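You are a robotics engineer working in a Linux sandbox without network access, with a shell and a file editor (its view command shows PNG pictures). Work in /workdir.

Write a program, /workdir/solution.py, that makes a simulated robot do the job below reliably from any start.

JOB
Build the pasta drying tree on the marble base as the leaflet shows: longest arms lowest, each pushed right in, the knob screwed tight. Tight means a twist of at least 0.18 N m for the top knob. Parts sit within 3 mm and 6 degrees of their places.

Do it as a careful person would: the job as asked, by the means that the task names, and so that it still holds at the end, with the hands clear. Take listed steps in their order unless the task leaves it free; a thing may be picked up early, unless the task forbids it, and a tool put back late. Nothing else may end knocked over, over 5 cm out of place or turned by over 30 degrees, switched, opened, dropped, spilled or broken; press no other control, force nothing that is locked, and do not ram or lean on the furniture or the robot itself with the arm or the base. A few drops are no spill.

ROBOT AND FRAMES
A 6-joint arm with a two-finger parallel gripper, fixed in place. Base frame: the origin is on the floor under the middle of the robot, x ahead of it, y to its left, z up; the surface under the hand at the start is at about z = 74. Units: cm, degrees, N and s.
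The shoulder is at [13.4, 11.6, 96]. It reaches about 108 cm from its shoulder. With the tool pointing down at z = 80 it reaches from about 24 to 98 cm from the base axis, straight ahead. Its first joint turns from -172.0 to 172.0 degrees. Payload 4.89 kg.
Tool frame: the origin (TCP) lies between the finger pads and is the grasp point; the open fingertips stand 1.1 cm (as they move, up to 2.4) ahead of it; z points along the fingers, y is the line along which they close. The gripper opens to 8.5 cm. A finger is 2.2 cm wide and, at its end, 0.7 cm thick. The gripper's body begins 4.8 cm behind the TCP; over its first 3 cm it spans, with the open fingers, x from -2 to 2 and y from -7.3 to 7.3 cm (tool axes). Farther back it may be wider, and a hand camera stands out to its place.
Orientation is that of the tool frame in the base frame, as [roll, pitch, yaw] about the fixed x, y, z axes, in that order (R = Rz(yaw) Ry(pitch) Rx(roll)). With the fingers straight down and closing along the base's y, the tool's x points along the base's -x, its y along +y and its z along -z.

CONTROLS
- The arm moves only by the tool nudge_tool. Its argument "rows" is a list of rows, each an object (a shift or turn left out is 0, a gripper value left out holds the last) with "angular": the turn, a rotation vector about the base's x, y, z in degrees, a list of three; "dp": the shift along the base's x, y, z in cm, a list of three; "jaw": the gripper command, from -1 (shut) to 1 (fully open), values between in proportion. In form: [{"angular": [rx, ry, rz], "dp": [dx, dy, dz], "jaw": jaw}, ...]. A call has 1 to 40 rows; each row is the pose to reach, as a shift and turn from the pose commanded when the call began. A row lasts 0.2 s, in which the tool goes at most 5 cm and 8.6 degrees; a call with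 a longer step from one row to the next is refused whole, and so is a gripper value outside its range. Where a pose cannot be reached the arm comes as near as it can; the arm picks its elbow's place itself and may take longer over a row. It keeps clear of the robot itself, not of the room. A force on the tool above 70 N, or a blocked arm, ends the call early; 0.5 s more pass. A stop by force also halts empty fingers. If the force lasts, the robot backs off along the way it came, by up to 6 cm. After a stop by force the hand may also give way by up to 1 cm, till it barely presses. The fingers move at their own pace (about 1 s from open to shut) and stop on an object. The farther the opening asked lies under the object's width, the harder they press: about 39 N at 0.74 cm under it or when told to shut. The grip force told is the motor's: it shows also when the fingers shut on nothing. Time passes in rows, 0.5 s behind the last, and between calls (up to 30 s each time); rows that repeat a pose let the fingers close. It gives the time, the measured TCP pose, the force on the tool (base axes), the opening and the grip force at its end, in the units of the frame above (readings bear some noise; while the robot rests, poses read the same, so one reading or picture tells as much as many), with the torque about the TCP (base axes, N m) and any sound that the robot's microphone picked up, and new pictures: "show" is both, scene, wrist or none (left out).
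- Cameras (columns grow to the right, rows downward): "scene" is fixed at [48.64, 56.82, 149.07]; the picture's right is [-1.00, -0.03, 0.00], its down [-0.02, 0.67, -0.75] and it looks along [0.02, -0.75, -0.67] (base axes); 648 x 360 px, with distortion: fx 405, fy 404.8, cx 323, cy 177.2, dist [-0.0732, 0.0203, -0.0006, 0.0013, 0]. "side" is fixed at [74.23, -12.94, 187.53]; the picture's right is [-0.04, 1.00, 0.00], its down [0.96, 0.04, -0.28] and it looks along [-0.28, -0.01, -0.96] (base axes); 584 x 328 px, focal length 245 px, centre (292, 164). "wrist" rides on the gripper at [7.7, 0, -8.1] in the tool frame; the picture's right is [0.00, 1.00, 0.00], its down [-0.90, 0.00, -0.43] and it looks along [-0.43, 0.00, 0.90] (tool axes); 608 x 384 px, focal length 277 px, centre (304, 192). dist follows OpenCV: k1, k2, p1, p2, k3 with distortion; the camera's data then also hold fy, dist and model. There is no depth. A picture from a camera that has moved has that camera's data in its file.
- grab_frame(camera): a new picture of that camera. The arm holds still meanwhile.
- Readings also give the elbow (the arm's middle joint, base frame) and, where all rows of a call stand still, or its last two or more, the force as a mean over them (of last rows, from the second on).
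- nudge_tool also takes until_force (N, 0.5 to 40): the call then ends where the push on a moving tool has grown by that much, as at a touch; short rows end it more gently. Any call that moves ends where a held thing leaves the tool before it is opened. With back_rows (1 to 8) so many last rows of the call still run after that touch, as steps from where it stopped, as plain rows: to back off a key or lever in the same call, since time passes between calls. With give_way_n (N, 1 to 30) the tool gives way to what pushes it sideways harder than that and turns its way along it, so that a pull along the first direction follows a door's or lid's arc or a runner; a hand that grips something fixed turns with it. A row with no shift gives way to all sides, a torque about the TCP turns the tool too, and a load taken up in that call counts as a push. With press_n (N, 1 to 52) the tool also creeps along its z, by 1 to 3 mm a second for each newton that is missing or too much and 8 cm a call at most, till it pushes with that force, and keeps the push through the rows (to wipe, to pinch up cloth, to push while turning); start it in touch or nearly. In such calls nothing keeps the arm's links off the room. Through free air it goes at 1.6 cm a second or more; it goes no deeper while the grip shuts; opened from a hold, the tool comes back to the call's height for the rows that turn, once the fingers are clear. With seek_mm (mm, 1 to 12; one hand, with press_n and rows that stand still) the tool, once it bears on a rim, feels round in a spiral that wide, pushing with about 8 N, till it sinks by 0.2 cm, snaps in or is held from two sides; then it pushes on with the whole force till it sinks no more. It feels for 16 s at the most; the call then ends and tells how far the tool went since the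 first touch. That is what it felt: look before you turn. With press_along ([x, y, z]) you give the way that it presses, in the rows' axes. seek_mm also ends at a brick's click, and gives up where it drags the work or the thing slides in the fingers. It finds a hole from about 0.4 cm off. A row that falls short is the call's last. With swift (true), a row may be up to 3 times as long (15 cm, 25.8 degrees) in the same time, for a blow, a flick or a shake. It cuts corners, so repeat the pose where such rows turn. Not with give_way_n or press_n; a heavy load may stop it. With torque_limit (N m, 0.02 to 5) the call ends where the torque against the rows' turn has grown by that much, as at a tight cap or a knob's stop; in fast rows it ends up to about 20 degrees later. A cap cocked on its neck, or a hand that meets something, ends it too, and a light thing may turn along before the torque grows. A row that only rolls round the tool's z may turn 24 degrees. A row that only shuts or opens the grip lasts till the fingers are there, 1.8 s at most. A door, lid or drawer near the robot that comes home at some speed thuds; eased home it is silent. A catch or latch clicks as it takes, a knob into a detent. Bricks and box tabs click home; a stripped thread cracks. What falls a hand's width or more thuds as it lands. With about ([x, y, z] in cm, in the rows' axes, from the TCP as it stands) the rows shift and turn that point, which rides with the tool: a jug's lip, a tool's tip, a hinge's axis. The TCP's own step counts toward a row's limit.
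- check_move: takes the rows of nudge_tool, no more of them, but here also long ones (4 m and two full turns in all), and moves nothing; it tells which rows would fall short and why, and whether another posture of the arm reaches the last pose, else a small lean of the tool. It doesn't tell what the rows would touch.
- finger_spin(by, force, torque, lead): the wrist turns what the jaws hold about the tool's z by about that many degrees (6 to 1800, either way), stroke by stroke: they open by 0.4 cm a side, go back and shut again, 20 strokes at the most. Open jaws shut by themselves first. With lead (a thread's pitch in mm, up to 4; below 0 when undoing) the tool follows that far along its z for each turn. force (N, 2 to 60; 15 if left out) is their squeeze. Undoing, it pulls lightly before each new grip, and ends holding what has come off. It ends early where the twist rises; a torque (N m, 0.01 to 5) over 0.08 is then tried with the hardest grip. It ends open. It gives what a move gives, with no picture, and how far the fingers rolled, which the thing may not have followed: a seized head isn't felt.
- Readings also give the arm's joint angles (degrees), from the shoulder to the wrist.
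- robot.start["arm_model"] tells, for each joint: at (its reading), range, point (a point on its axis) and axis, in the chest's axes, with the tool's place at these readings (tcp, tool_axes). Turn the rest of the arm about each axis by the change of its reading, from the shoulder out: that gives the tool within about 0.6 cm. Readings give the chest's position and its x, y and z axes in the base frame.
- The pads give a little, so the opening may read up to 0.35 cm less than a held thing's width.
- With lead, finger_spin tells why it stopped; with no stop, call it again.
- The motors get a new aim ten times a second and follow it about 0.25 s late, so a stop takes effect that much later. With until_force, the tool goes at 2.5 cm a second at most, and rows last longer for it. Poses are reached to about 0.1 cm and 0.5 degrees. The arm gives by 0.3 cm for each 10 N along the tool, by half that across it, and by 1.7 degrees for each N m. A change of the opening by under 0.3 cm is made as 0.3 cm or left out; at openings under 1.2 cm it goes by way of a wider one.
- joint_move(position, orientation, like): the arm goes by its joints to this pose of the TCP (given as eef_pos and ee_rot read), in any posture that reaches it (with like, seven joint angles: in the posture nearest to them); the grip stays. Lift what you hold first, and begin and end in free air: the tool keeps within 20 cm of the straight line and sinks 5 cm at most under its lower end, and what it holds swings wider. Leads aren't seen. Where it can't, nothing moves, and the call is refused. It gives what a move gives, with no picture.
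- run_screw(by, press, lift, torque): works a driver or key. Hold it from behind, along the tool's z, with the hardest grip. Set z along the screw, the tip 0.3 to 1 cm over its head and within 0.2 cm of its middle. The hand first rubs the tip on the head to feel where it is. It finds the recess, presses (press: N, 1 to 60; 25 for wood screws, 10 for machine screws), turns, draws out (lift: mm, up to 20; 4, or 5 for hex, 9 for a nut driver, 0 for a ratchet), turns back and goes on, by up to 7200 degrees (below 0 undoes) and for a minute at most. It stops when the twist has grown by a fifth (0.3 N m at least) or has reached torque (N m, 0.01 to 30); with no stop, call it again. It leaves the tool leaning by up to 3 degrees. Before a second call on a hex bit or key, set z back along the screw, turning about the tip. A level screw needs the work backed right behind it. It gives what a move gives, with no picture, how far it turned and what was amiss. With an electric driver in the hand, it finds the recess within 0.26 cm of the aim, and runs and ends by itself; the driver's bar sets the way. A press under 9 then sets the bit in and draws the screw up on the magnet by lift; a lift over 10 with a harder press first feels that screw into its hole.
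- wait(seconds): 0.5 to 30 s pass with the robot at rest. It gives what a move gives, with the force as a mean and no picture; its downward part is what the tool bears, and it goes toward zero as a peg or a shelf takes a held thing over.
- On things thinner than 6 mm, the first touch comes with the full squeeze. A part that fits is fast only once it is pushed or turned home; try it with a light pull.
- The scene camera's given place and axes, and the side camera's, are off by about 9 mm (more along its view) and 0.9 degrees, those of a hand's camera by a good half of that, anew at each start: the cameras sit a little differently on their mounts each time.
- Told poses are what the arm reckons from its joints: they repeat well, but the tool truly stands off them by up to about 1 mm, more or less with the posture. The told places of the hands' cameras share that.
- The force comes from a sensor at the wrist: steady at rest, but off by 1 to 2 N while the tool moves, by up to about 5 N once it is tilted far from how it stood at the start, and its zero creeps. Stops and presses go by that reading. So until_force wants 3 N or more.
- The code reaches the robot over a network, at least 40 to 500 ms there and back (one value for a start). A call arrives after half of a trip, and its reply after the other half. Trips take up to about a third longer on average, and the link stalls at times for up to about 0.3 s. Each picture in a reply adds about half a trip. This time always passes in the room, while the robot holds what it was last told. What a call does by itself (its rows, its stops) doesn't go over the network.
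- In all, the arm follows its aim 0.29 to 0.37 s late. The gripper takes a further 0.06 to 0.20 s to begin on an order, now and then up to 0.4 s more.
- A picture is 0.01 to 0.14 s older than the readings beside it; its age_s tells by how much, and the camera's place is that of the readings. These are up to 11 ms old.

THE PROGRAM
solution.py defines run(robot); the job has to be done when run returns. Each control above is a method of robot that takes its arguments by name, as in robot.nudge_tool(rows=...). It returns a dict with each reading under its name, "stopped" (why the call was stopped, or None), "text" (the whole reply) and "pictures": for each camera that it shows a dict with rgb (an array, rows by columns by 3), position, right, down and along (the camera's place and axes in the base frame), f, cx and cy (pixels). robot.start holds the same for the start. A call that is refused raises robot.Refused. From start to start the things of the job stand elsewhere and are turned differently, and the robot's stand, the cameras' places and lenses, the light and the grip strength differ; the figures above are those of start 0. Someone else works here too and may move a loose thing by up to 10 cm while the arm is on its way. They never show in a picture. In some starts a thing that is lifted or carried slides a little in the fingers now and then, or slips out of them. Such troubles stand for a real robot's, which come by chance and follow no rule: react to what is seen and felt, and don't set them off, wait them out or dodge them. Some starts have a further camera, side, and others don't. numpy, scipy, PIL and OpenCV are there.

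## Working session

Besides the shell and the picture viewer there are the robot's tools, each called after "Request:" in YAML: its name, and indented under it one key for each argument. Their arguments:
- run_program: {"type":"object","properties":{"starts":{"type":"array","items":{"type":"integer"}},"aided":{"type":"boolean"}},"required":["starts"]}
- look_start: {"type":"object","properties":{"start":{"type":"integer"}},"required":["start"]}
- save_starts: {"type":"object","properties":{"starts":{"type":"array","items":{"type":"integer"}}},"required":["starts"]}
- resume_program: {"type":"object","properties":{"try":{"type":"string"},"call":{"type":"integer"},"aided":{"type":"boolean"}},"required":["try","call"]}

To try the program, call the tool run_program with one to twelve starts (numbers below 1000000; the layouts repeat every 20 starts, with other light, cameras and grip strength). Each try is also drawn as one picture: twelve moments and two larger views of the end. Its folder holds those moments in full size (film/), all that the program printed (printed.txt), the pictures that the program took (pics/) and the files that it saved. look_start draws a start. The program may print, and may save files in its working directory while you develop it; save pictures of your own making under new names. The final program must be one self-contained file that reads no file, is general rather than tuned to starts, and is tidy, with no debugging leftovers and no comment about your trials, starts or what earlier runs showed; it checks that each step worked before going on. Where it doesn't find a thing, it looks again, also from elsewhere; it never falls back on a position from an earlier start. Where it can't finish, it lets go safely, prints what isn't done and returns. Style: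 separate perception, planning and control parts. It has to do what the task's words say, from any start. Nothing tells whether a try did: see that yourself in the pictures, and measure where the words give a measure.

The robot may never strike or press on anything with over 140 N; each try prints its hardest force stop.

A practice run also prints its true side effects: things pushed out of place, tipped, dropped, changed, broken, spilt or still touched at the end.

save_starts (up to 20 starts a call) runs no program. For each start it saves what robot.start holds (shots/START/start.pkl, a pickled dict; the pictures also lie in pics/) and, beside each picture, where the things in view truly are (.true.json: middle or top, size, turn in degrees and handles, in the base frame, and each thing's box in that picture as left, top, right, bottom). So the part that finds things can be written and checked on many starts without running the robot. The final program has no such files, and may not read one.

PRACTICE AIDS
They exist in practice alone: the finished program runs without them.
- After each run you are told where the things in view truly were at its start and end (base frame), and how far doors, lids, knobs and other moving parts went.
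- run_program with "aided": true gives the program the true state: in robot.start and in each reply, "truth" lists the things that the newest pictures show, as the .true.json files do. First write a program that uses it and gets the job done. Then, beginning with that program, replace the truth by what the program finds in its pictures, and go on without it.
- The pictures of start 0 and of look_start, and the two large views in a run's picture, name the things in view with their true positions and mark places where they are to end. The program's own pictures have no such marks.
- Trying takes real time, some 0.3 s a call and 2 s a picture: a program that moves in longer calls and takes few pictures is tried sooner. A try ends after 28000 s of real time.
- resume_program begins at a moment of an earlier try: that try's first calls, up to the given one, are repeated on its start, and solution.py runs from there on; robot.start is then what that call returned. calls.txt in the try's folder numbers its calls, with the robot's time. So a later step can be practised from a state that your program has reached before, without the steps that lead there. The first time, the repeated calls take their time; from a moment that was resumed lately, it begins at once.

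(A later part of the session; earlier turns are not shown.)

```bash
cd /workdir && cat src/a2b_fit.py src/a2bb_rod.py
```

```text
# ---- Fitting a shape to the edges in pictures ----

FLANK, RIM, HOLE = range(3)  # sorts of edges: the long sides of an arm, all other outlines, and mouths of holes


def contour(kind, eye):
    """Samples of the edges that a shape shows to an eye in its own frame.

    Rows of point, tangent, direction away from the wood, and the sort of edge."""
    spacing = max(0.1, np.linalg.norm(eye) / 90)
    (radii, levels), steps = kind.profile.T, np.diff(kind.profile, axis=0)
    normals = np.r_[[(0, -1)], unit(steps[:, ::-1] * (1, -1)), [(0, 1)]]
    found = []

    def add(points, tangents, outward, sort):
        points, tangents, outward = np.broadcast_arrays(points, tangents, outward)
        found.append(np.c_[points, tangents, outward, np.full(len(points), sort)])

    for radius, level, below, above in zip(radii, levels, normals, normals[1:]):
        out = heading(np.linspace(0, 360, int(6.3 * radius / spacing) + 12, endpoint=False))
        points = radius * out + level * UP
        lower, upper = (dot(n[0] * out + n[1] * UP, eye - points) for n in (below, above))
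        edge = lower * upper < 0
        if below[0] * above[1] > below[1] * above[0]:
            add(points[edge], np.cross(UP, out[edge]), (below + above)[0] * out[edge] + (below + above)[1] * UP, RIM)
    for (radius, level), step, normal in zip(kind.profile, steps, normals[1:]):
        cosine = (radius - normal[1] / normal[0] * (eye[2] - level)) / (np.hypot(*eye[:2]) + 1e-9)
        count = int(np.linalg.norm(step) / spacing)
        if abs(cosine) < 1 and count:
            for out in heading(azimuth(eye) + np.degrees(np.arccos(cosine)) * np.array([1, -1])):
                along = step[0] * out + step[1] * UP
                shares = (np.arange(count)[:, None] + 0.5) / count
                add(radius * out + level * UP + shares * along, along, normal[0] * out + normal[1] * UP,
                    FLANK if kind.family == "arm" else RIM)

    end = np.sign(eye[2]) * levels[-1] * UP
    out = heading(np.arange(0, 360, 15.0))
    if abs(unit(eye - end)[2]) > 0.4 and kind.family == "sleeve":
        add(end - 0.1 * unit(end) + ROUND_BORE / 2 * out, np.cross(UP, out), -out, HOLE)
    if abs(unit(eye - end)[2]) > 0.4 and kind.family == "hub":
        for face in out[::6]:
            along = np.cross(UP, face)
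            shares = np.linspace(-0.3, 0.3, int(3 / spacing))[:, None]
            add(end + SQUARE_BORE / 2 * face + shares * along, along, -face, HOLE)
    for axis in heading(np.array(kind.sockets)):
        if unit(eye - kind.radius * axis) @ axis > 0.15:
            spokes = out[:, :1] * np.cross(UP, axis) + out[:, 1:2] * UP
            depth = np.sqrt(kind.radius ** 2 - (SOCKET_WIDTH / 2 * out[:, :1]) ** 2)
            add(depth * axis + SOCKET_WIDTH / 2 * spokes, np.cross(axis, spokes), -spokes, HOLE)

    samples = np.vstack(found)
    sight = samples[:, None, :3] + np.geomspace(0.2, 8, 16)[:, None] * unit(eye - samples[:, :3])[:, None]
    inside = np.interp(sight[..., 2], levels, radii, left=0, right=0) - np.hypot(sight[..., 0], sight[..., 1])
    return samples[inside.max(1) < 0.03]


def behind_fingers(view, points):
    """Which points the fingers hide, or come close to hiding."""
    local, eye = (place(inverse(view.tool), each) for each in (points, view.camera[:3, 3]))
    x, y, z = np.moveaxis(local[:, None] + np.linspace(0, 0.9, 90)[:, None] * (eye - local)[:, None], -1, 0)
    gap, back = view.opening / 2, fingertip(view.opening) - z
    pads = (np.abs(x) < 1.25) & (np.abs(np.abs(y) - gap - 0.6) < 0.85) & (back > -0.1) & (back < 4)
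    links = (np.abs(x) < 2.0) & (np.abs(y) < 7.5) & (back > 3.7) & ((np.abs(y) > gap - 0.6) | (z < -3.9))
    return (pads | links).any(1)


def in_sight(view, points, screens):
    """Which points the picture shows. The screens are solids that may hide them."""
    seen = view.shows(view.project(points)) & ~behind_fingers(view, points)
    for screen in screens:
        seen &= ~screen.hides(points, view.camera[:3, 3])
    return seen


def find_edges(view, pixels, normals, wooden, darkening, reach):
    """Along each normal: how far off the best edge lies, and its weight from 0 to 1.

    An edge may lead from wood to something else if wooden is set, and from bright to dark where darkening is."""
    steps = np.arange(-reach - 3, reach + 3.1, 0.5)
    rgb = view.colours(pixels[:, None] + steps[:, None] * normals[:, None])
    warm, bright = warmth(rgb) - view.hand_camera.cast, brightness(rgb)
    wood = np.maximum(ramp(warm, 0.12, 0.3), ramp(rgb[..., 0], 195, 240))
    inner, outer, steps = np.s_[:, 1:-9], np.s_[:, 9:-1], steps[5:-5]
    darker = bright[inner] - bright[outer]
    stands_out = np.maximum(warm[inner] - warm[outer], 0) * 2 + 0.7 * darker * (1 - ramp(warm[outer], 0.3, 0.6))
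    stands_out = np.maximum(stands_out, np.maximum(1.5 * (warm[inner] - warm[outer]), 0.3 * np.abs(darker)))
    likely = np.maximum(darkening[:, None] * 1.5 * darker, wooden * stands_out * wood[inner])
    slope = np.linalg.norm(rgb[:, 6:-4] - rgb[:, 4:-6], axis=-1)
    before, here, after = slope[:, :-2], slope[:, 1:-1], slope[:, 2:]
    score = np.tanh(2 * likely[:, 1:-1]) * np.tanh(here / 20) * ((here >= before) & (here > after))
    best = np.arange(len(pixels)), np.argmax(score * np.exp(-0.5 * (steps[1:-1] / reach) ** 2), 1)
    vertex = 0.25 * (before - after)[best] / np.minimum((before - 2 * here + after)[best], -1e-6)
    return steps[1:-1][best[1]] + np.clip(vertex, -0.25, 0.25), np.maximum(score[best], 0)


@dataclass
class Fit:
    pose: np.ndarray
    support: np.ndarray  # for each sort of edge, the share that the pictures bear out; NaN if none is in view

    @property
    def outer(self):
        """The lesser support of flanks and rims."""
        return np.nan_to_num(np.fmin(self.support[FLANK], self.support[RIM]))

    @property
    def overall(self):
        return np.nansum(self.support) / max(np.isfinite(self.support).sum(), 1)


def fit(kind, guess, views, spread, reaches=(8, 5, 3, 2, 2), held=False, screens=()):
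    """Refines the pose of a shape; spread is how sure the guess is, along and about its own axes.

    A held shape's pose is in the tool frame."""
    change = np.zeros(7)  # the last entry: by how many pixels blur swells the outline
    prior = 1 / np.r_[spread, 0.3]
    for reach in reaches:
        slopes, gaps, weights, sorts = [], [], [], []
        for view in views:
            frame = (view.tool if held else np.eye(4)) @ nudged(guess, change[:6])
            samples = contour(kind, place(inverse(frame), view.camera[:3, 3]))
            points = place(frame, samples[:, :3])
            seen = in_sight(view, points, screens)
            if not seen.any():
                continue
            local, tangents, outward, sort = np.split(samples[seen], (3, 6, 9), 1)
            pixels = view.project(points[seen])
            along, away = (view.project(place(frame, local + 0.01 * d)) - pixels for d in (tangents, outward))
            normals = unit(along[:, ::-1] * (1, -1) + 1e-12)
            normals *= np.where(dot(normals, away) < 0, -1, 1)[:, None]
            stone = kind is MARBLE
            gap, weight = find_edges(view, pixels, normals, not stone, (sort[:, 0] == HOLE) | stone, reach)
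            moves = [dot(view.project(place(nudged(frame, d), local)) - pixels, normals) for d in np.eye(6) / 100]
            slopes.append(np.c_[100 * np.transpose(moves), sort != HOLE])
            gaps.append(gap - change[6] * (sort[:, 0] != HOLE))
            weights.append(weight)
            sorts.append(sort[:, 0])
        if not slopes:
            return Fit(guess, np.full(3, np.nan))
        slopes, gaps, weights, sorts = map(np.concatenate, (slopes, gaps, weights, sorts))
        step = np.zeros(7)
        for scale in (reach / 2, reach / 3, reach / 4, reach / 4):
            trust = weights / (1 + ((gaps - slopes @ step) / scale) ** 2)
            step = np.linalg.solve(slopes.T * trust @ slopes + np.diag(prior ** 2),
                                   slopes.T @ (trust * gaps) - prior ** 2 * change)
        change += step
    agree = (np.abs(gaps - slopes @ step) < 1.2) & (weights > 0.15)
    return Fit(nudged(guess, change[:6]),
               np.array([agree[sorts == sort].mean() if (sorts == sort).sum() > 4 else np.nan for sort in range(3)]))


def fit_held(kind, guess, views):
    """The pose in the tool frame of a part that was gripped at the guess, and may have slid or tipped since."""
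    spread, least = (0.2, 0.2, 0.2, 0.3, 0.3, 6), 0.4
    if kind.family == "arm":
        # The camera can hardly tell an arm's height, so the height is kept unless the tip is clearly off.
        found = fit(kind, guess, views, (0.01, 0.1, 0.15, 0.7, 0.05, 0.1), (5, 3, 2, 2), held=True)
        if found.outer > 0.6 and abs(offset(guess, found.pose)[2]) < 0.12:
            return found.pose
        spread, least = (0.15, 0.1, 0.04, 0.7, 1.0, 0.1), 0.65
    up, pads = UP @ views[-1].tool[:3, :3], pose((fingertip(2 * kind.radius) - 1) * UP)
    slender, fits = kind.length > 5 * kind.radius, []
    for slide, tip in product((0, 0.3, 0.6, 1.0), (0, 3, -3, 7, -7, 12, -12) if slender else [0]):
        start = shifted(pads @ pose(0, turn(0, tip, 0)) @ inverse(pads) @ guess, -slide * up)
        found = fit(kind, start, views, spread, (5, 3, 2, 2), held=True)
        fits.append((found.overall - 0.1 * slide - 0.015 * abs(tip), found))
        if fits[0][0] > 0.85:
            break
    found = max(fits, key=lambda each: each[0])[1]
    return found.pose if found.outer > least else guess


def fit_resting(part, views, screens, reaches, askew=False):
    """Fits a part that stands, lies level or, if that is allowed, lies askew. A hub's yaw need not be known."""
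    kind, guess = part.kind, part.pose
    if askew:
        found = fit(kind, guess, views, (0.5, 0.5, 0.5, 3, 3, 0.1), reaches, screens=screens)
        usual = [height for height in (RACK_HEIGHT, kind.radius) if abs(found.pose[2, 3] - TABLE - height) < 0.25]
        if not usual or abs(found.pose[2, 2]) > 0.03:
            return found
        guess, reaches = levelled(found.pose, TABLE + usual[0]), (3, 2, 2)
    spread = (0.5, 0.5, 0.05, 0.1, 0.1, 10) if part.stands else (0.02, 0.4, 0.5, 3, 0.1, 0.1)
    found = fit(kind, guess, views, spread, reaches, screens=screens)
    if kind.family == "hub" and found.outer > 0.5 and not found.support[HOLE] > 0.8:
        turned = [fit(kind, found.pose @ upright(0, yaw), views, spread, (4, 3, 2, 2), screens=screens)
                  for yaw in range(0, 90, 15)]
        found = max(turned, key=lambda each: np.nansum(each.support))
    return found


def looks_right(part, views, screens):
    """Whether an arm is pale and even all along, which tells it from the rails and ledges of a rack."""
    if part.kind not in ARMS:
        return True
    half, looks = part.kind.length / 2, []
    axis = place(part.pose, np.arange(0.4 - half, half - 0.3, 0.4)[:, None] * UP)
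    for view in views:
        points = axis[in_sight(view, axis, screens)]
        if len(points) > 8:
            across = unit(np.cross(part.pose[:3, 2], view.camera[:3, 3] - part.centre))
            rgb = view.colours(view.project(points + np.array([0, -0.9, 0.9])[:, None, None] * across))
            warm, bright = warmth(rgb) - view.hand_camera.cast, brightness(rgb)
            stands_out = ((bright[0] > bright[1:] + 0.03) | (warm[1:] < 0.15)).all(0)
            uneven = np.percentile(np.abs(bright[0, 2:] - bright[0, :-2]), 75)
            looks.append((0.58 - np.median(warm[0]), 0.13 - uneven, stands_out.mean() - 0.55))
    return bool(looks) and np.median(looks, 0).min() > 0


def fit_marble(guess, views, screens=()):
    return fit(MARBLE, guess, views, (1, 1, 0.05, 0.1, 0.1, 0.1), screens=screens)


def marble_has_stayed(site, views):
    found = fit_marble(site.marble.pose, views, site.tree()[1:])
    return found.outer > 0.4 and np.linalg.norm(offset(site.marble.pose, found.pose)[:2]) < 0.25


def fit_on_rod(site, part, views):
    """Fits a sleeve or hub that has just been built in."""
    return fit(part.kind, site.rod @ part.pose, views, (0.05, 0.05, 0.1, 0.1, 0.1, 3), screens=site.tree(part)[1:])


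def fit_hub(site, hub, views, screens):
    """Fits a hub that is built in; it has some play round the rod."""
    fits = []
    for yaw in (0, 5, -5, 10, -10):
        guess = site.rod @ hub.pose @ upright(0, yaw)
        fits.append(fit(hub.kind, guess, views, (0.1, 0.1, 0.08, 0.2, 0.2, 2), screens=site.tree(hub)[1:] + screens))
        if fits[-1].support[HOLE] > 0.6:
            return fits[-1]
    return fits[0]


def sagging(kind, seat, lack):
    """The pose of an arm that hangs in its socket and lacks this much to its seat."""
    mouth = place(seat, (kind.length / 2 - SOCKET_DEPTH) * UP)
    droop = DROOP * SOCKET_DEPTH / (SOCKET_DEPTH - np.clip(lack, 0, 1.3))
    return pose(mouth, turn(*droop * np.cross(seat[:3, 2], UP))) @ pose(-mouth) @ backed(seat, lack)


def fit_in_socket(site, part, views):
    """Fits an arm that is built in."""
    fits, screens = [], site.tree(part)[1:]
    for lack, yaw in product((0, 0.5, 1.0), (0, 2, -2, 4.5, -4.5)):
        guess = sagging(part.kind, site.rod @ upright(0, yaw) @ part.pose, lack)
        found = fit(part.kind, guess, views, (0.1, 0.2, 0.3, 1, 0.5, 0.1), (6, 4, 3, 2, 2), screens=screens)
        fits.append((found.overall - 0.1 * lack - 0.01 * abs(yaw), found))
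        if fits[-1][0] > 0.85:
            break
    return max(fits, key=lambda each: each[0])[1]


# ---- The rod: its frame lies on its shoulder, with x across two of its faces ----

def rod_contour(eye):
    """Rows of point and tangent on the edges that the top of the rod shows to an eye in its frame."""
    faces, half = heading(np.arange(0, 360, 90)), ROD_WIDTH / 2
    found = []
    for face, onward in zip(faces, np.roll(faces, -1, 0)):
        found += [np.r_[half * face + share * onward, onward] for share in np.linspace(-0.35, 0.35, 20)]
        if max(eye @ face, eye @ onward) > half:
            found += [np.r_[0.96 * half * (face + onward) - depth * UP, UP] for depth in np.linspace(0.2, 3.5, 7)]
    found, middle = np.array(found), STUD.length / 2 * UP
    found = found[~Part(STUD, pose(middle)).solid(0.04).hides(found[:, :3], eye)]
    outline = contour(STUD, eye - middle)[:, :6] + np.r_[middle, 0, 0, 0]
    return np.r_[found, outline[outline[:, 2] > 0.4]]


def rod_scores(view, frame, shifts, held):
    """How well the picture's edges fit the rod, for each shift in pixels; 0 if too little of it is in view."""
    samples = rod_contour(place(inverse(frame), view.camera[:3, 3]))
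    points = place(frame, samples[:, :3])
    seen = in_sight(view, points, [Solid(view.tool @ held.frame, held.half)] if held else [])
    if seen.mean() < 0.6:
        return np.zeros(len(shifts))
    pixels = view.project(points[seen])
    x, y = unit(view.project(points[seen] + 0.01 * samples[seen, 3:] @ frame[:3, :3].T) - pixels).T
    energy = cv2.remap(view.edge_energy, np.float32(pixels + shifts[:, None]), None, cv2.INTER_LINEAR)
    return np.log1p(np.maximum(dot(energy, np.c_[y * y, -2 * x * y, x * x]), 0) / 30).mean(1)


def fit_rod(guess, views, reach, turns=(0,), held=None):
    """The rod's frame, within reach of the guess and at about one of these turns from it; None if it isn't there.

    Held is a solid in the tool frame that may hide it."""
    def pixel_shifts(view, frame, shifts):
        return view.project(frame[:3, 3] + shifts) - view.project(frame[:3, 3])

    across = np.arange(-reach, reach + 0.01, 0.04)
    shifts, frames = box_corners(across, across, (-0.08, 0, 0.08)), [guess @ upright(0, yaw) for yaw in turns]
    table = np.array([sum(rod_scores(view, frame, pixel_shifts(view, frame, shifts), held) for view in views)
                      for frame in frames])
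    which, shift = np.unravel_index(table.argmax(), table.shape)
    rough = shifted(frames[which], shifts[shift])

    shifts = box_corners(*[np.arange(-3, 3.1, 0.2)] * 2)
    frames = [rough @ upright(0, yaw) for yaw in (np.arange(-8, 8.1, 0.5) if len(turns) > 1 else [0])]
    table = np.array([[rod_scores(view, frame, shifts, held) for view in views] for frame in frames])
    which = table.max(2).sum(1).argmax()
    aside = [rod_scores(view, frames[which], 12 * heading(np.arange(0, 360, 20))[:, :2], held).mean() for view in views]
    clear = [(view, shifts[scores.argmax()]) for view, scores, ground in zip(views, table[which], aside)
             if scores.max() > ground + 1.0]
    if len(clear) < max(len(views) / 2, min(len(views), 2)):
        return None
    move = least_squares(lambda d: np.concatenate([pixel_shifts(view, rough, d) - seen for view, seen in clear] + [d]),
                         np.zeros(3), loss="soft_l1").x
    return shifted(frames[which], move * (1, 1, 0) + (guess - rough)[2, 3] * UP)
```

```bash
cd /workdir && cat src/a2c_find.py src/a3_plan.py
```

```text
# ---- Finding things in a survey ----

CELL = 0.25
Layer = namedtuple("Layer", "wood bright warm red grey")


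class TopView:
    """Several pictures laid over one another on level planes, cell by cell."""

    def __init__(self, views, frame, half_sizes, screens=()):
        self.views, self.frame, self.screens = views, frame, screens
        self.x, self.y = np.meshgrid(*[np.arange(-half, half, CELL) for half in half_sizes])
        self.maps, self.layers = [], {}
        for view in views:
            hand, cast = view.hand_mask(12), view.hand_camera.cast
            warm, bright = warmth(view.smooth) - cast, brightness(view.smooth)
            grey = (warm > -0.1) & (warm < 0.3) & ~hand
            grey[:, :120] = grey[:, -120:] = False
            bright -= np.percentile(bright[grey], 30) if grey.any() else 0
            red = np.log((view.smooth[..., 0] + 8) / (view.smooth[..., 1] + 8)) - cast / 2
            ground = cv2.morphologyEx(np.where(hand, 0, bright), cv2.MORPH_OPEN, np.ones((45, 45)))
            tint, glare = ramp(warm, 0.0, 0.12), ramp(view.smooth[..., 0], 215, 240)
            wood = np.max([ramp(warm, 0.18, 0.32), ramp(bright - ground, 0.15, 0.4) * np.maximum(tint, glare),
                           tint * glare], 0)
            maps = np.float32(np.dstack([wood, bright, warm, red]))
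            maps[hand] = np.nan
            self.maps.append(maps)

    def cells(self, height):
        return place(self.frame, np.dstack([self.x, self.y, np.full_like(self.x, height)]))

    def layer(self, height):
        """How the cells look at this height above the table, to the pictures that show them."""
        if height not in self.layers:
            cells, total, count, least = self.cells(height), 0, 0, np.nan
            for view, maps in zip(self.views, self.maps):
                seen = cv2.remap(maps, np.float32(view.project(cells)), None, cv2.INTER_LINEAR,
                                 borderValue=(np.nan,) * 4)
                shown = np.isfinite(seen[..., 0])
                for screen in self.screens:
                    shown[shown] = ~screen.hides(cells[shown], view.camera[:3, 3])
                grey = (np.abs(seen[..., 1] + 0.07) < 0.53) & (np.abs(seen[..., 2] - 0.1) < 0.2)
                total = total + np.where(shown[..., None], np.dstack([seen, 2 * np.float32(grey) - 1]), 0)
                count, least = count + shown, np.fmin(least, np.where(shown, seen[..., 0], np.nan))
            wood, *others = np.float32(np.moveaxis(total, -1, 0) / np.maximum(count, 1))
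            self.layers[height] = Layer(np.float32(np.nan_to_num(least) + wood ** 2) / 2, *others)
        return self.layers[height]

    def point(self, index, height):
        return place(self.frame, [self.x.flat[index], self.y.flat[index], height])

    def pick(self, image, local):
        """The image's values at points in this view's own frame."""
        column, row = (np.clip(np.rint((local[..., i] - axis.flat[0]) / CELL).astype(int), 0, image.shape[1 - i] - 1)
                       for i, axis in enumerate((self.x, self.y)))
        return image[row, column]

    def within(self, solid, margin):
        """The cells that lie within the margin of a solid, at the height of its middle."""
        return solid.distance(self.cells(solid.frame[2, 3] - self.frame[2, 3])) < margin


def ring_mean(image, inner, outer):
    reach = np.arange(-int(outer / CELL), int(outer / CELL) + 1) * CELL
    radius = np.hypot(reach, reach[:, None])
    kernel = np.float32((radius >= inner) & (radius <= outer))
    return cv2.filter2D(np.float32(image), -1, kernel / kernel.sum())


def find_marble(top):
    """The pose of the white disc that is brighter than the table all round."""
    layer = top.layer(MARBLE.length)
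    white = cv2.GaussianBlur(np.minimum(layer.bright, 0.7), (0, 0), 1.5)
    steps = [np.minimum(np.roll(white, inner, (0, 1)) - np.roll(white, outer, (0, 1)), 0.3)
             for out in heading(np.arange(0, 360, 15))[:, :2] / CELL
             for inner, outer in [np.rint([out * (MARBLE.radius - 0.8), out * (MARBLE.radius + 1.5)]).astype(int)]]
    score = np.mean(steps, 0) - ring_mean(np.abs(layer.warm), 0, MARBLE.radius - 1)
    return upright(top.point(score.argmax(), MARBLE.length / 2)) if score.max() > 0.1 else None


def find_leaflet(top):
    """The leaflet's frame, from the bright edges of its sheet; the top view's x points away from the robot."""
    heights = (0.0, 4.0, 9.0, 14.0)
    layers = [cv2.GaussianBlur(top.layer(height).bright, (0, 0), 1.0) for height in heights]
    half = LEAFLET_WIDTH / 2
    edge = [(0, (0, y), (1, 0)) for y in np.linspace(2 - half, half - 2, 12)]
    edge += [(level, (height * LEAFLET_DEPTH / LEAFLET_HEIGHT, side * half), (0, -side))
             for level, height in enumerate(heights) for side in (1, -1) if level]

    def score(places, reach):
        ahead, left = heading(places[:, 2])[:, :2], heading(places[:, 2] + 90)[:, :2]
        total = 0
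        for level, (x, y), (dx, dy) in edge:
            inside, outside = (top.pick(layers[level], places[:, :2] + (x + d * dx) * ahead + (y + d * dy) * left)
                               for d in (reach, -reach))
            total += np.clip(inside - outside, -0.3, 0.3)
        return total / len(edge)

    places = box_corners(top.x[0, ::5], top.y[::5, 0], np.arange(-60, 61, 3))
    best = places[score(places, 1.3).argmax()]
    places = best + box_corners(*[np.arange(-2, 2.1, 0.25)] * 2, np.arange(-4, 4.1, 0.5))
    scores = score(places, 0.5)
    x, y, yaw = places[scores.argmax()]
    return top.frame @ upright((x, y, 0), yaw) if scores.max() > 0.12 else None


def find_table(top):
    """The table as a slab with its x pointing away from the robot: the rectangle that holds the most grey."""
    votes = np.pad(top.layer(0.0).grey[1:-1, 1:-1], 1, constant_values=-1)
    reach, found = np.arange(-90, 90, 0.5), []
    for yaw in np.arange(-45.0, 45.0):
        turned = top.pick(votes, reach[:, None, None] * heading(yaw) + reach[:, None] * heading(yaw + 90))
        score = cv2.blur(turned, (int(2 * TABLE_WIDTH), int(2 * TABLE_DEPTH)))
        found.append((score.max(), yaw, *reach[list(np.unravel_index(score.argmax(), score.shape))]))
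    _, yaw, x, y = max(found)
    return Solid(top.frame @ upright(0, yaw) @ pose((x, y, -2)), (TABLE_DEPTH / 2, TABLE_WIDTH / 2, 2.0))


def peaks(score, least, count):
    """The flat indices of the highest local maxima."""
    found = np.flatnonzero((score > least) & (score == cv2.dilate(score, np.ones((9, 9)))))
    return found[np.argsort(-score.flat[found])][:count]


def standing_candidates(top, kind, allowed):
    """Places where an upright sleeve, hub or knob may be, as (score, part)."""
    height = 2.6 if kind is KNOB else kind.length
    wood, red, foot = top.layer(height).wood, top.layer(height).red, top.layer(1.0).wood
    score = np.minimum(ring_mean(wood, 0.8, kind.radius - 0.25), ring_mean(foot, 0, kind.radius - 0.3) + 0.2)
    score -= ring_mean(wood, kind.radius + 0.3, kind.radius + 1.0)
    score -= ramp(ring_mean(red, 0.8, kind.radius - 0.4), *((0.24, 0.14) if kind.dark else (0.22, 0.32)))
    return [(score.flat[index], Part(kind, upright(top.point(index, kind.length / 2))))
            for index in peaks(np.float32(score * allowed), 0.25, 6)]


def lying_candidates(top, kind, height, allowed):
    """Places where a level arm, sleeve or knob may have its axis at this height, as (score, part)."""
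    layer = top.layer(height)
    body, looks = layer.wood * (ramp(layer.warm, 0.75, 0.6) if kind in ARMS else 1), np.dstack(layer[:3])
    rows, columns = np.indices(body.shape, np.float32)
    steps = np.arange(-kind.length / 2 - 1.4, kind.length / 2 + 1.5, 0.1)
    best, yaws = np.zeros((2, *body.shape), np.float32)
    for yaw in np.arange(0, 180, 2.0 if kind in ARMS else 10.0):
        along, across = heading(yaw)[:2] / CELL, heading(yaw + 90)[:2] * (kind.radius + 0.4) / CELL
        flanks = [cv2.remap(looks, np.float32(columns + side * across[0]), np.float32(rows + side * across[1]),
                            cv2.INTER_LINEAR) for side in (-1, 1)]
        woodier, brighter, warmer = np.moveaxis(looks - flanks, -1, 0)
        contrast = (brighter + 0.7 * np.abs(warmer) if kind in ARMS else woodier).min(0)
        ridge = np.float32(body * ramp(contrast, 0.0, 0.25) - 0.45)
        kernel, cells = np.zeros((81, 81), np.float32), np.rint(40 + steps[:, None] * along).astype(int)
        np.add.at(kernel, (cells[:, 1], cells[:, 0]), np.where(np.abs(steps) < kind.length / 2, 0.1, -0.1))
        score = cv2.filter2D(ridge, -1, kernel) / (0.55 * kind.length + 1.26)
        yaws[score > best] = yaw + azimuth(top.frame[:3, 0])
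        best = np.maximum(best, score)
    return [(best.flat[index], Part(kind, lying(top.point(index, height), yaws.flat[index] + end)))
            for index in peaks(best * allowed, 0.3, 20) for end in ((0, 180) if kind is KNOB else [0])]


def find_racks(top, parts, allowed):
    """Low boxes over the wide patches of wood that are no parts."""
    wood = (top.layer(0.5).wood > 0.5) & allowed
    for part in parts:
        if part.kind.family != "arm":
            wood &= ~top.within(part.solid(), 0.7)
    wood = cv2.morphologyEx(np.uint8(wood), cv2.MORPH_CLOSE, np.ones((3, 3)))
    wood = cv2.morphologyEx(wood, cv2.MORPH_OPEN, cv2.getStructuringElement(cv2.MORPH_ELLIPSE, (17, 17)))
    racks = []
    for outline in cv2.findContours(wood, cv2.RETR_EXTERNAL, cv2.CHAIN_APPROX_NONE)[0]:
        (x, y), (length, width), yaw = cv2.minAreaRect(outline)
        frame = top.frame @ upright((top.x.flat[0] + x * CELL, top.y.flat[0] + y * CELL, 0), yaw)
        racks.append(Solid(frame, (length * CELL / 2 + 0.3, width * CELL / 2 + 0.3, RACK_HEIGHT)))
    return racks


def overlap(one, other):
    line = place(one.pose, np.linspace(-0.5, 0.5, 20)[:, None] * one.kind.length * UP)
    return np.mean(other.solid().distance(line) < 0.3) > 0.2


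def confirmed(top, candidates, kinds, known, askew):
    """The known parts and the best candidates that the pictures bear out, as many of each kind as are listed."""
    ranked, parts = [], list(known)
    for score, part in candidates:
        if not any(overlap(part, other) for other in known):
            found = fit_resting(part, top.views, top.screens, (6, 4, 3, 2) if askew else (4, 3, 2), askew)
            merit = (found.outer if part.kind in ARMS else max(found.outer, found.overall)) + score / 2
            part = Part(part.kind, found.pose)
            if found.outer > 0.5 and merit > (0.85 if askew else 1.0) and looks_right(part, top.views, top.screens):
                ranked.append((merit, part))
    for _, part in sorted(ranked, key=lambda each: -each[0]):
        if (part.kind in missing(kinds, parts)
                and not any(overlap(part, other) or overlap(other, part) for other in parts)):
            parts.append(part)
    return parts


def missing(kinds, parts):
    """The kinds of which there are fewer parts than are listed."""
    return [kind for kind in dict.fromkeys(kinds) if sum(part.kind is kind for part in parts) < kinds.count(kind)]


def find_parts(top, kinds, allowed, expected):
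    """The loose parts of these kinds: first those that are as expected or as laid out, then those that have fallen."""
    candidates = [(0.9, part) for part in expected]
    for kind in missing(kinds, []):
        candidates += (lying_candidates(top, kind, RACK_HEIGHT, allowed) if kind in ARMS
                       else standing_candidates(top, kind, allowed))
    parts, candidates = confirmed(top, candidates, kinds, [], False), []
    for kind in missing(kinds, parts):
        heights = (0.5, 1.3, RACK_HEIGHT, 2.9) if kind in ARMS else [kind.radius] * (kind.family != "hub")
        candidates += [each for height in heights for each in lying_candidates(top, kind, height, allowed)]
    return confirmed(top, candidates, kinds, parts, True)

# ======================================================================================
# Planning: kinematics, clearances, routes and grasps.
# ======================================================================================

SHOULDER = np.array([6.0, 0.0, 96.0])
UPPER_ARM, FOREARM, SIDE_STEP, WRIST_STEP, HAND_LENGTH = 42.5, 39.2, 13.4, 10.0, 24.21
# Narrower than the joints' own ranges where the arm would stretch out, or meet itself or the robot's mast.
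JOINT_LOW = np.array([-104.5, -20.0, 6.0, -62.0, 18.0, -173.0])
JOINT_HIGH = np.array([35.0, 108.0, 152.0, 265.0, 142.0, 173.0])


def forward(joints):
    """For rows of six joint angles: the tool poses, and the corners of the arm from shoulder to wrist."""
    _, lift, bend, pitch, swing, roll = np.radians(joints).T[..., None]
    out = heading(joints[:, 0])
    side = np.cross(UP, out)
    elbow = SHOULDER + UPPER_ARM * (np.sin(lift) * out + np.cos(lift) * UP)
    forearm_end = elbow + FOREARM * (np.sin(lift + bend) * out + np.cos(lift + bend) * UP)
    slope = lift + bend - pitch
    ahead = np.cos(slope) * out - np.sin(slope) * UP
    wrist = forearm_end + SIDE_STEP * side + WRIST_STEP * ahead
    z = np.cross(side, ahead) * np.sin(swing) + side * np.cos(swing)
    x = -ahead * np.cos(roll) - np.cross(z, ahead) * np.sin(roll)
    poses = np.tile(np.eye(4), (len(joints), 1, 1))
    poses[:, :3] = np.stack([x, np.cross(z, x), z, wrist + HAND_LENGTH * z], -1)
    corners = [SHOULDER + SIDE_STEP * side, elbow + SIDE_STEP * side, elbow, forearm_end,
               forearm_end + SIDE_STEP * side, wrist]
    return poses, np.stack(corners, 1)


def joints_for(poses):
    """Joint angles, elbow up, for each tool pose; stretched out where it is too far, NaN where it is too near."""
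    poses = np.asarray(poses)
    x, z = poses[:, :3, 0], poses[:, :3, 2]
    wrist = poses[:, :3, 3] - HAND_LENGTH * z - SHOULDER
    with np.errstate(invalid="ignore"):
        base = np.arctan2(wrist[:, 1], wrist[:, 0]) - np.arcsin(SIDE_STEP / np.hypot(*wrist[:, :2].T))
        out = heading(np.degrees(base))
        swing = np.arccos(dot(z, np.cross(UP, out)))
        slope = np.arctan2(-dot(z, out), -z[:, 2])
        ahead = np.cos(slope)[:, None] * out - np.sin(slope)[:, None] * UP
        end = wrist - WRIST_STEP * ahead
    reach, height = dot(end, out), end[:, 2]
    cosine = (reach ** 2 + height ** 2 - UPPER_ARM ** 2 - FOREARM ** 2) / (2 * UPPER_ARM * FOREARM)
    bend = np.arccos(np.clip(cosine, -1, 1))
    lift = np.arctan2(reach, height) - np.arctan2(FOREARM * np.sin(bend), UPPER_ARM + FOREARM * np.cos(bend))
    roll = np.arctan2(-dot(x, np.cross(z, ahead)), -dot(x, ahead))
    return np.degrees(np.stack([base, lift, bend, lift + bend - slope, swing, roll], -1))


def joint_room(joints):
    """Degrees to the nearest joint limit; below 0 outside of them or out of reach."""
    return np.nan_to_num(np.minimum(joints - JOINT_LOW, JOINT_HIGH - joints).min(-1), nan=-99.0)


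FREE = 3.0  # a gap that is as good as any wider one
STAND = Solid(upright(SHOULDER - 30 * UP), (21.0, 24.0))
# The arm as balls: (link, share of the way along it, shift to its left, radius). Its long links are wider than high.
ARM_BALLS = np.array([(0, s, left, 6.0) for s in (0.4, 0.55, 0.7, 0.85) for left in (-1.5, 1.5)]
                     + [(1, s, 0, 7.0) for s in (-0.1, 0.4, 0.9)]
                     + [(2, s, left, 5.9 - 1.2 * s) for s in np.linspace(0.1, 0.9, 10) for left in (-2.0, 2.0)]
                     + [(3, s, 0, 4.7) for s in (-0.18, 0.1, 0.4, 0.7, 1)]
                     + [(4, s, 0, 4.7) for s in (-0.25, 0.35, 0.7, 1)])


def hand_balls(opening):
    """The gripper and its camera as balls (x, y, z, radius) in the tool frame."""
    gap, tip = opening / 2, fingertip(opening)
    pad = [(0, 0), (0.75, 0), (1.25, 0.7), (1.25, 1.7), (1.25, 2.7), (1.25, 3.7), (0, 1.5)]
    knuckle = 4.4 + opening / 8
    finger = [(x, gap + y, tip - back, 0.05) for x in (-1.1, -0.37, 0.37, 1.1) for y, back in pad]
    finger += [(0, gap + 0.9, tip - 4.4, 1.6), (0, (gap + 0.9 + knuckle) / 2, (tip - 10.9) / 2, 2.1),
               (0, knuckle, -6.5, 2.3), (0, 2.2, -7.0, 2.7)]
    body = [(0, 0, -6.8, 2.5), (0, 0, -10, 4.3), (8.2, 0, -9.2, 2.0), (5.5, 0, -10, 1.8), (-4, 0, -9.7, 2.8)]
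    body += [(0, 0, z, 4.6) for z in (-13.5, -17, -20.5, -26.6)]
    return np.vstack([finger, np.array(finger) * (1, -1, 1, 1), body])


def segment_distance(points, start, end):
    along = (end - start)[:, None]
    share = np.clip(dot(points - start[:, None], along) / dot(along, along), 0, 1)
    return np.linalg.norm(points - start[:, None] - share[..., None] * along, axis=-1)


def gaps(joints, balls, solids):
    """The gaps that the arm, with these balls on its tool, leaves to each solid and to itself, for each posture."""
    poses, corners = forward(joints)
    hand = balls[:, :3] @ poses[:, :3, :3].transpose(0, 2, 1) + poses[:, None, :3, 3]
    link, share, left = ARM_BALLS[:, 0].astype(int), ARM_BALLS[:, 1:2], ARM_BALLS[:, 2:3]
    arm = corners[:, link] * (1 - share) + corners[:, link + 1] * share + left * heading(joints[:, :1] + 90)
    points, radii = np.concatenate([arm, hand], 1), np.r_[ARM_BALLS[:, 3], balls[:, 3]]
    middles = points.mean(0)
    reach = np.linalg.norm(points - middles, axis=-1).max(0) + radii + FREE
    found = [(solid.distance(points[:, near]) - radii[near]).min(1, initial=FREE)
             for solid in solids for near in [solid.distance(middles) < reach]]
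    wrist = np.argmax(link == 3)
    found.append((STAND.distance(points[:, wrist:]) - radii[wrist:]).min(1))
    for link, radius in ((0, 7.0), (2, 5.0)):
        found.append((segment_distance(hand, corners[:, link], corners[:, link + 1]) - radius - balls[:, 3]).min(1))
    return np.array(found)


def clearance(joints, balls, solids):
    return gaps(joints, balls, solids).min(0)


def sweep(start, end, step):
    """Postures from one to another, about step degrees apart."""
    return np.linspace(start, end, int(np.abs(end - start).max() / step) + 2)


def effort(start, end):
    return np.abs((end - start) * (2.0, 2.0, 1.5, 1.0, 1.0, 1.0)).max(-1)


def exits(start, balls, solids, sidestep=True):
    """Clear ways from a posture into the free air above it, each as the postures at its corners."""
    tool = forward(start[None])[0][0]
    least = min(clearance(start[None], balls, solids)[0] - 0.15, 1.0)

    def clear(via):
        room = clearance(sweep(start, via, 1.5), balls, solids) if joint_room(via) > -1.5 else [-1]
        return min(room) > least and room[-1] > 1.5

    inward = unit((SHOULDER - tool[:3, 3]) * (1, 1, 0))
    moves = [rise * UP + pull * inward - back * tool[:3, 2] for rise, (pull, back)
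             in product((0, 5, 11, 18, 27, 38), ((0, 0), (0, 6), (8, 0), (18, 0), (30, 0), (-8, 0)))]
    found = [[start, via] for via in joints_for([shifted(tool, move) for move in moves]) if clear(via)]
    if sidestep and not any(forward(way[-1][None])[0][0, 2, 3] > TABLE + 34 for way in found):
        steps = np.random.default_rng(0).normal(size=(150, 6)) * (4, 6, 8, 10, 10, 10)
        for via in islice(filter(clear, start + steps), 5):
            found += [[start] + way for way in exits(via, balls, solids, False)]
    return found


def route(start, goal, balls, solids):
    """The quickest clear way between two tool poses, as the postures at its corners."""
    first, last = joints_for([start, goal])
    if joint_room(last) < -1.5:
        raise Trouble("the pose is out of reach")
    direct = clearance(sweep(first, last, 1.5), balls, solids)
    if direct.min() > min(direct[0] - 0.15, direct[-1] - 0.15, 2.0) and effort(first, last) < 25 or direct.min() > 2:
        return [first, last]
    ways = [(out + back[::-1], len(out))
            for out, back in product(exits(first, balls, solids), exits(last, balls, solids))]
    for way, i in sorted(ways, key=lambda each: effort(np.array(each[0][1:]), each[0][:-1]).sum()):
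        if all(clearance(sweep(way[i - 1], way[i], step), balls, solids).min() > 1.5 for step in (15.0, 1.5)):
            return way
    raise Trouble("no clear way was found")


def viewpoints(target, distance, yaws, tilts, row=150):
    """Tool poses whose camera sees the target at this distance, in this row of its middle column."""
    sight = place(CAMERA_MOUNT, distance * unit([0, (row - 192) / 277, 1]))
    axes = [leaning(yaw, tilt) for yaw, tilt in product(yaws, tilts)]
    return np.array([pose(target - each @ sight, each) for each in axes])


def cheapest(poses, costs, balls, solids, gap=2.0):
    """The pose of least cost among those that are in reach and clear, or None."""
    joints = joints_for(poses)
    able = np.flatnonzero(joint_room(joints) > 3)
    able = able[clearance(joints[able], balls, solids) > gap] if len(able) else able
    return poses[able[np.argmin(np.asarray(costs)[able])]] if len(able) else None
```

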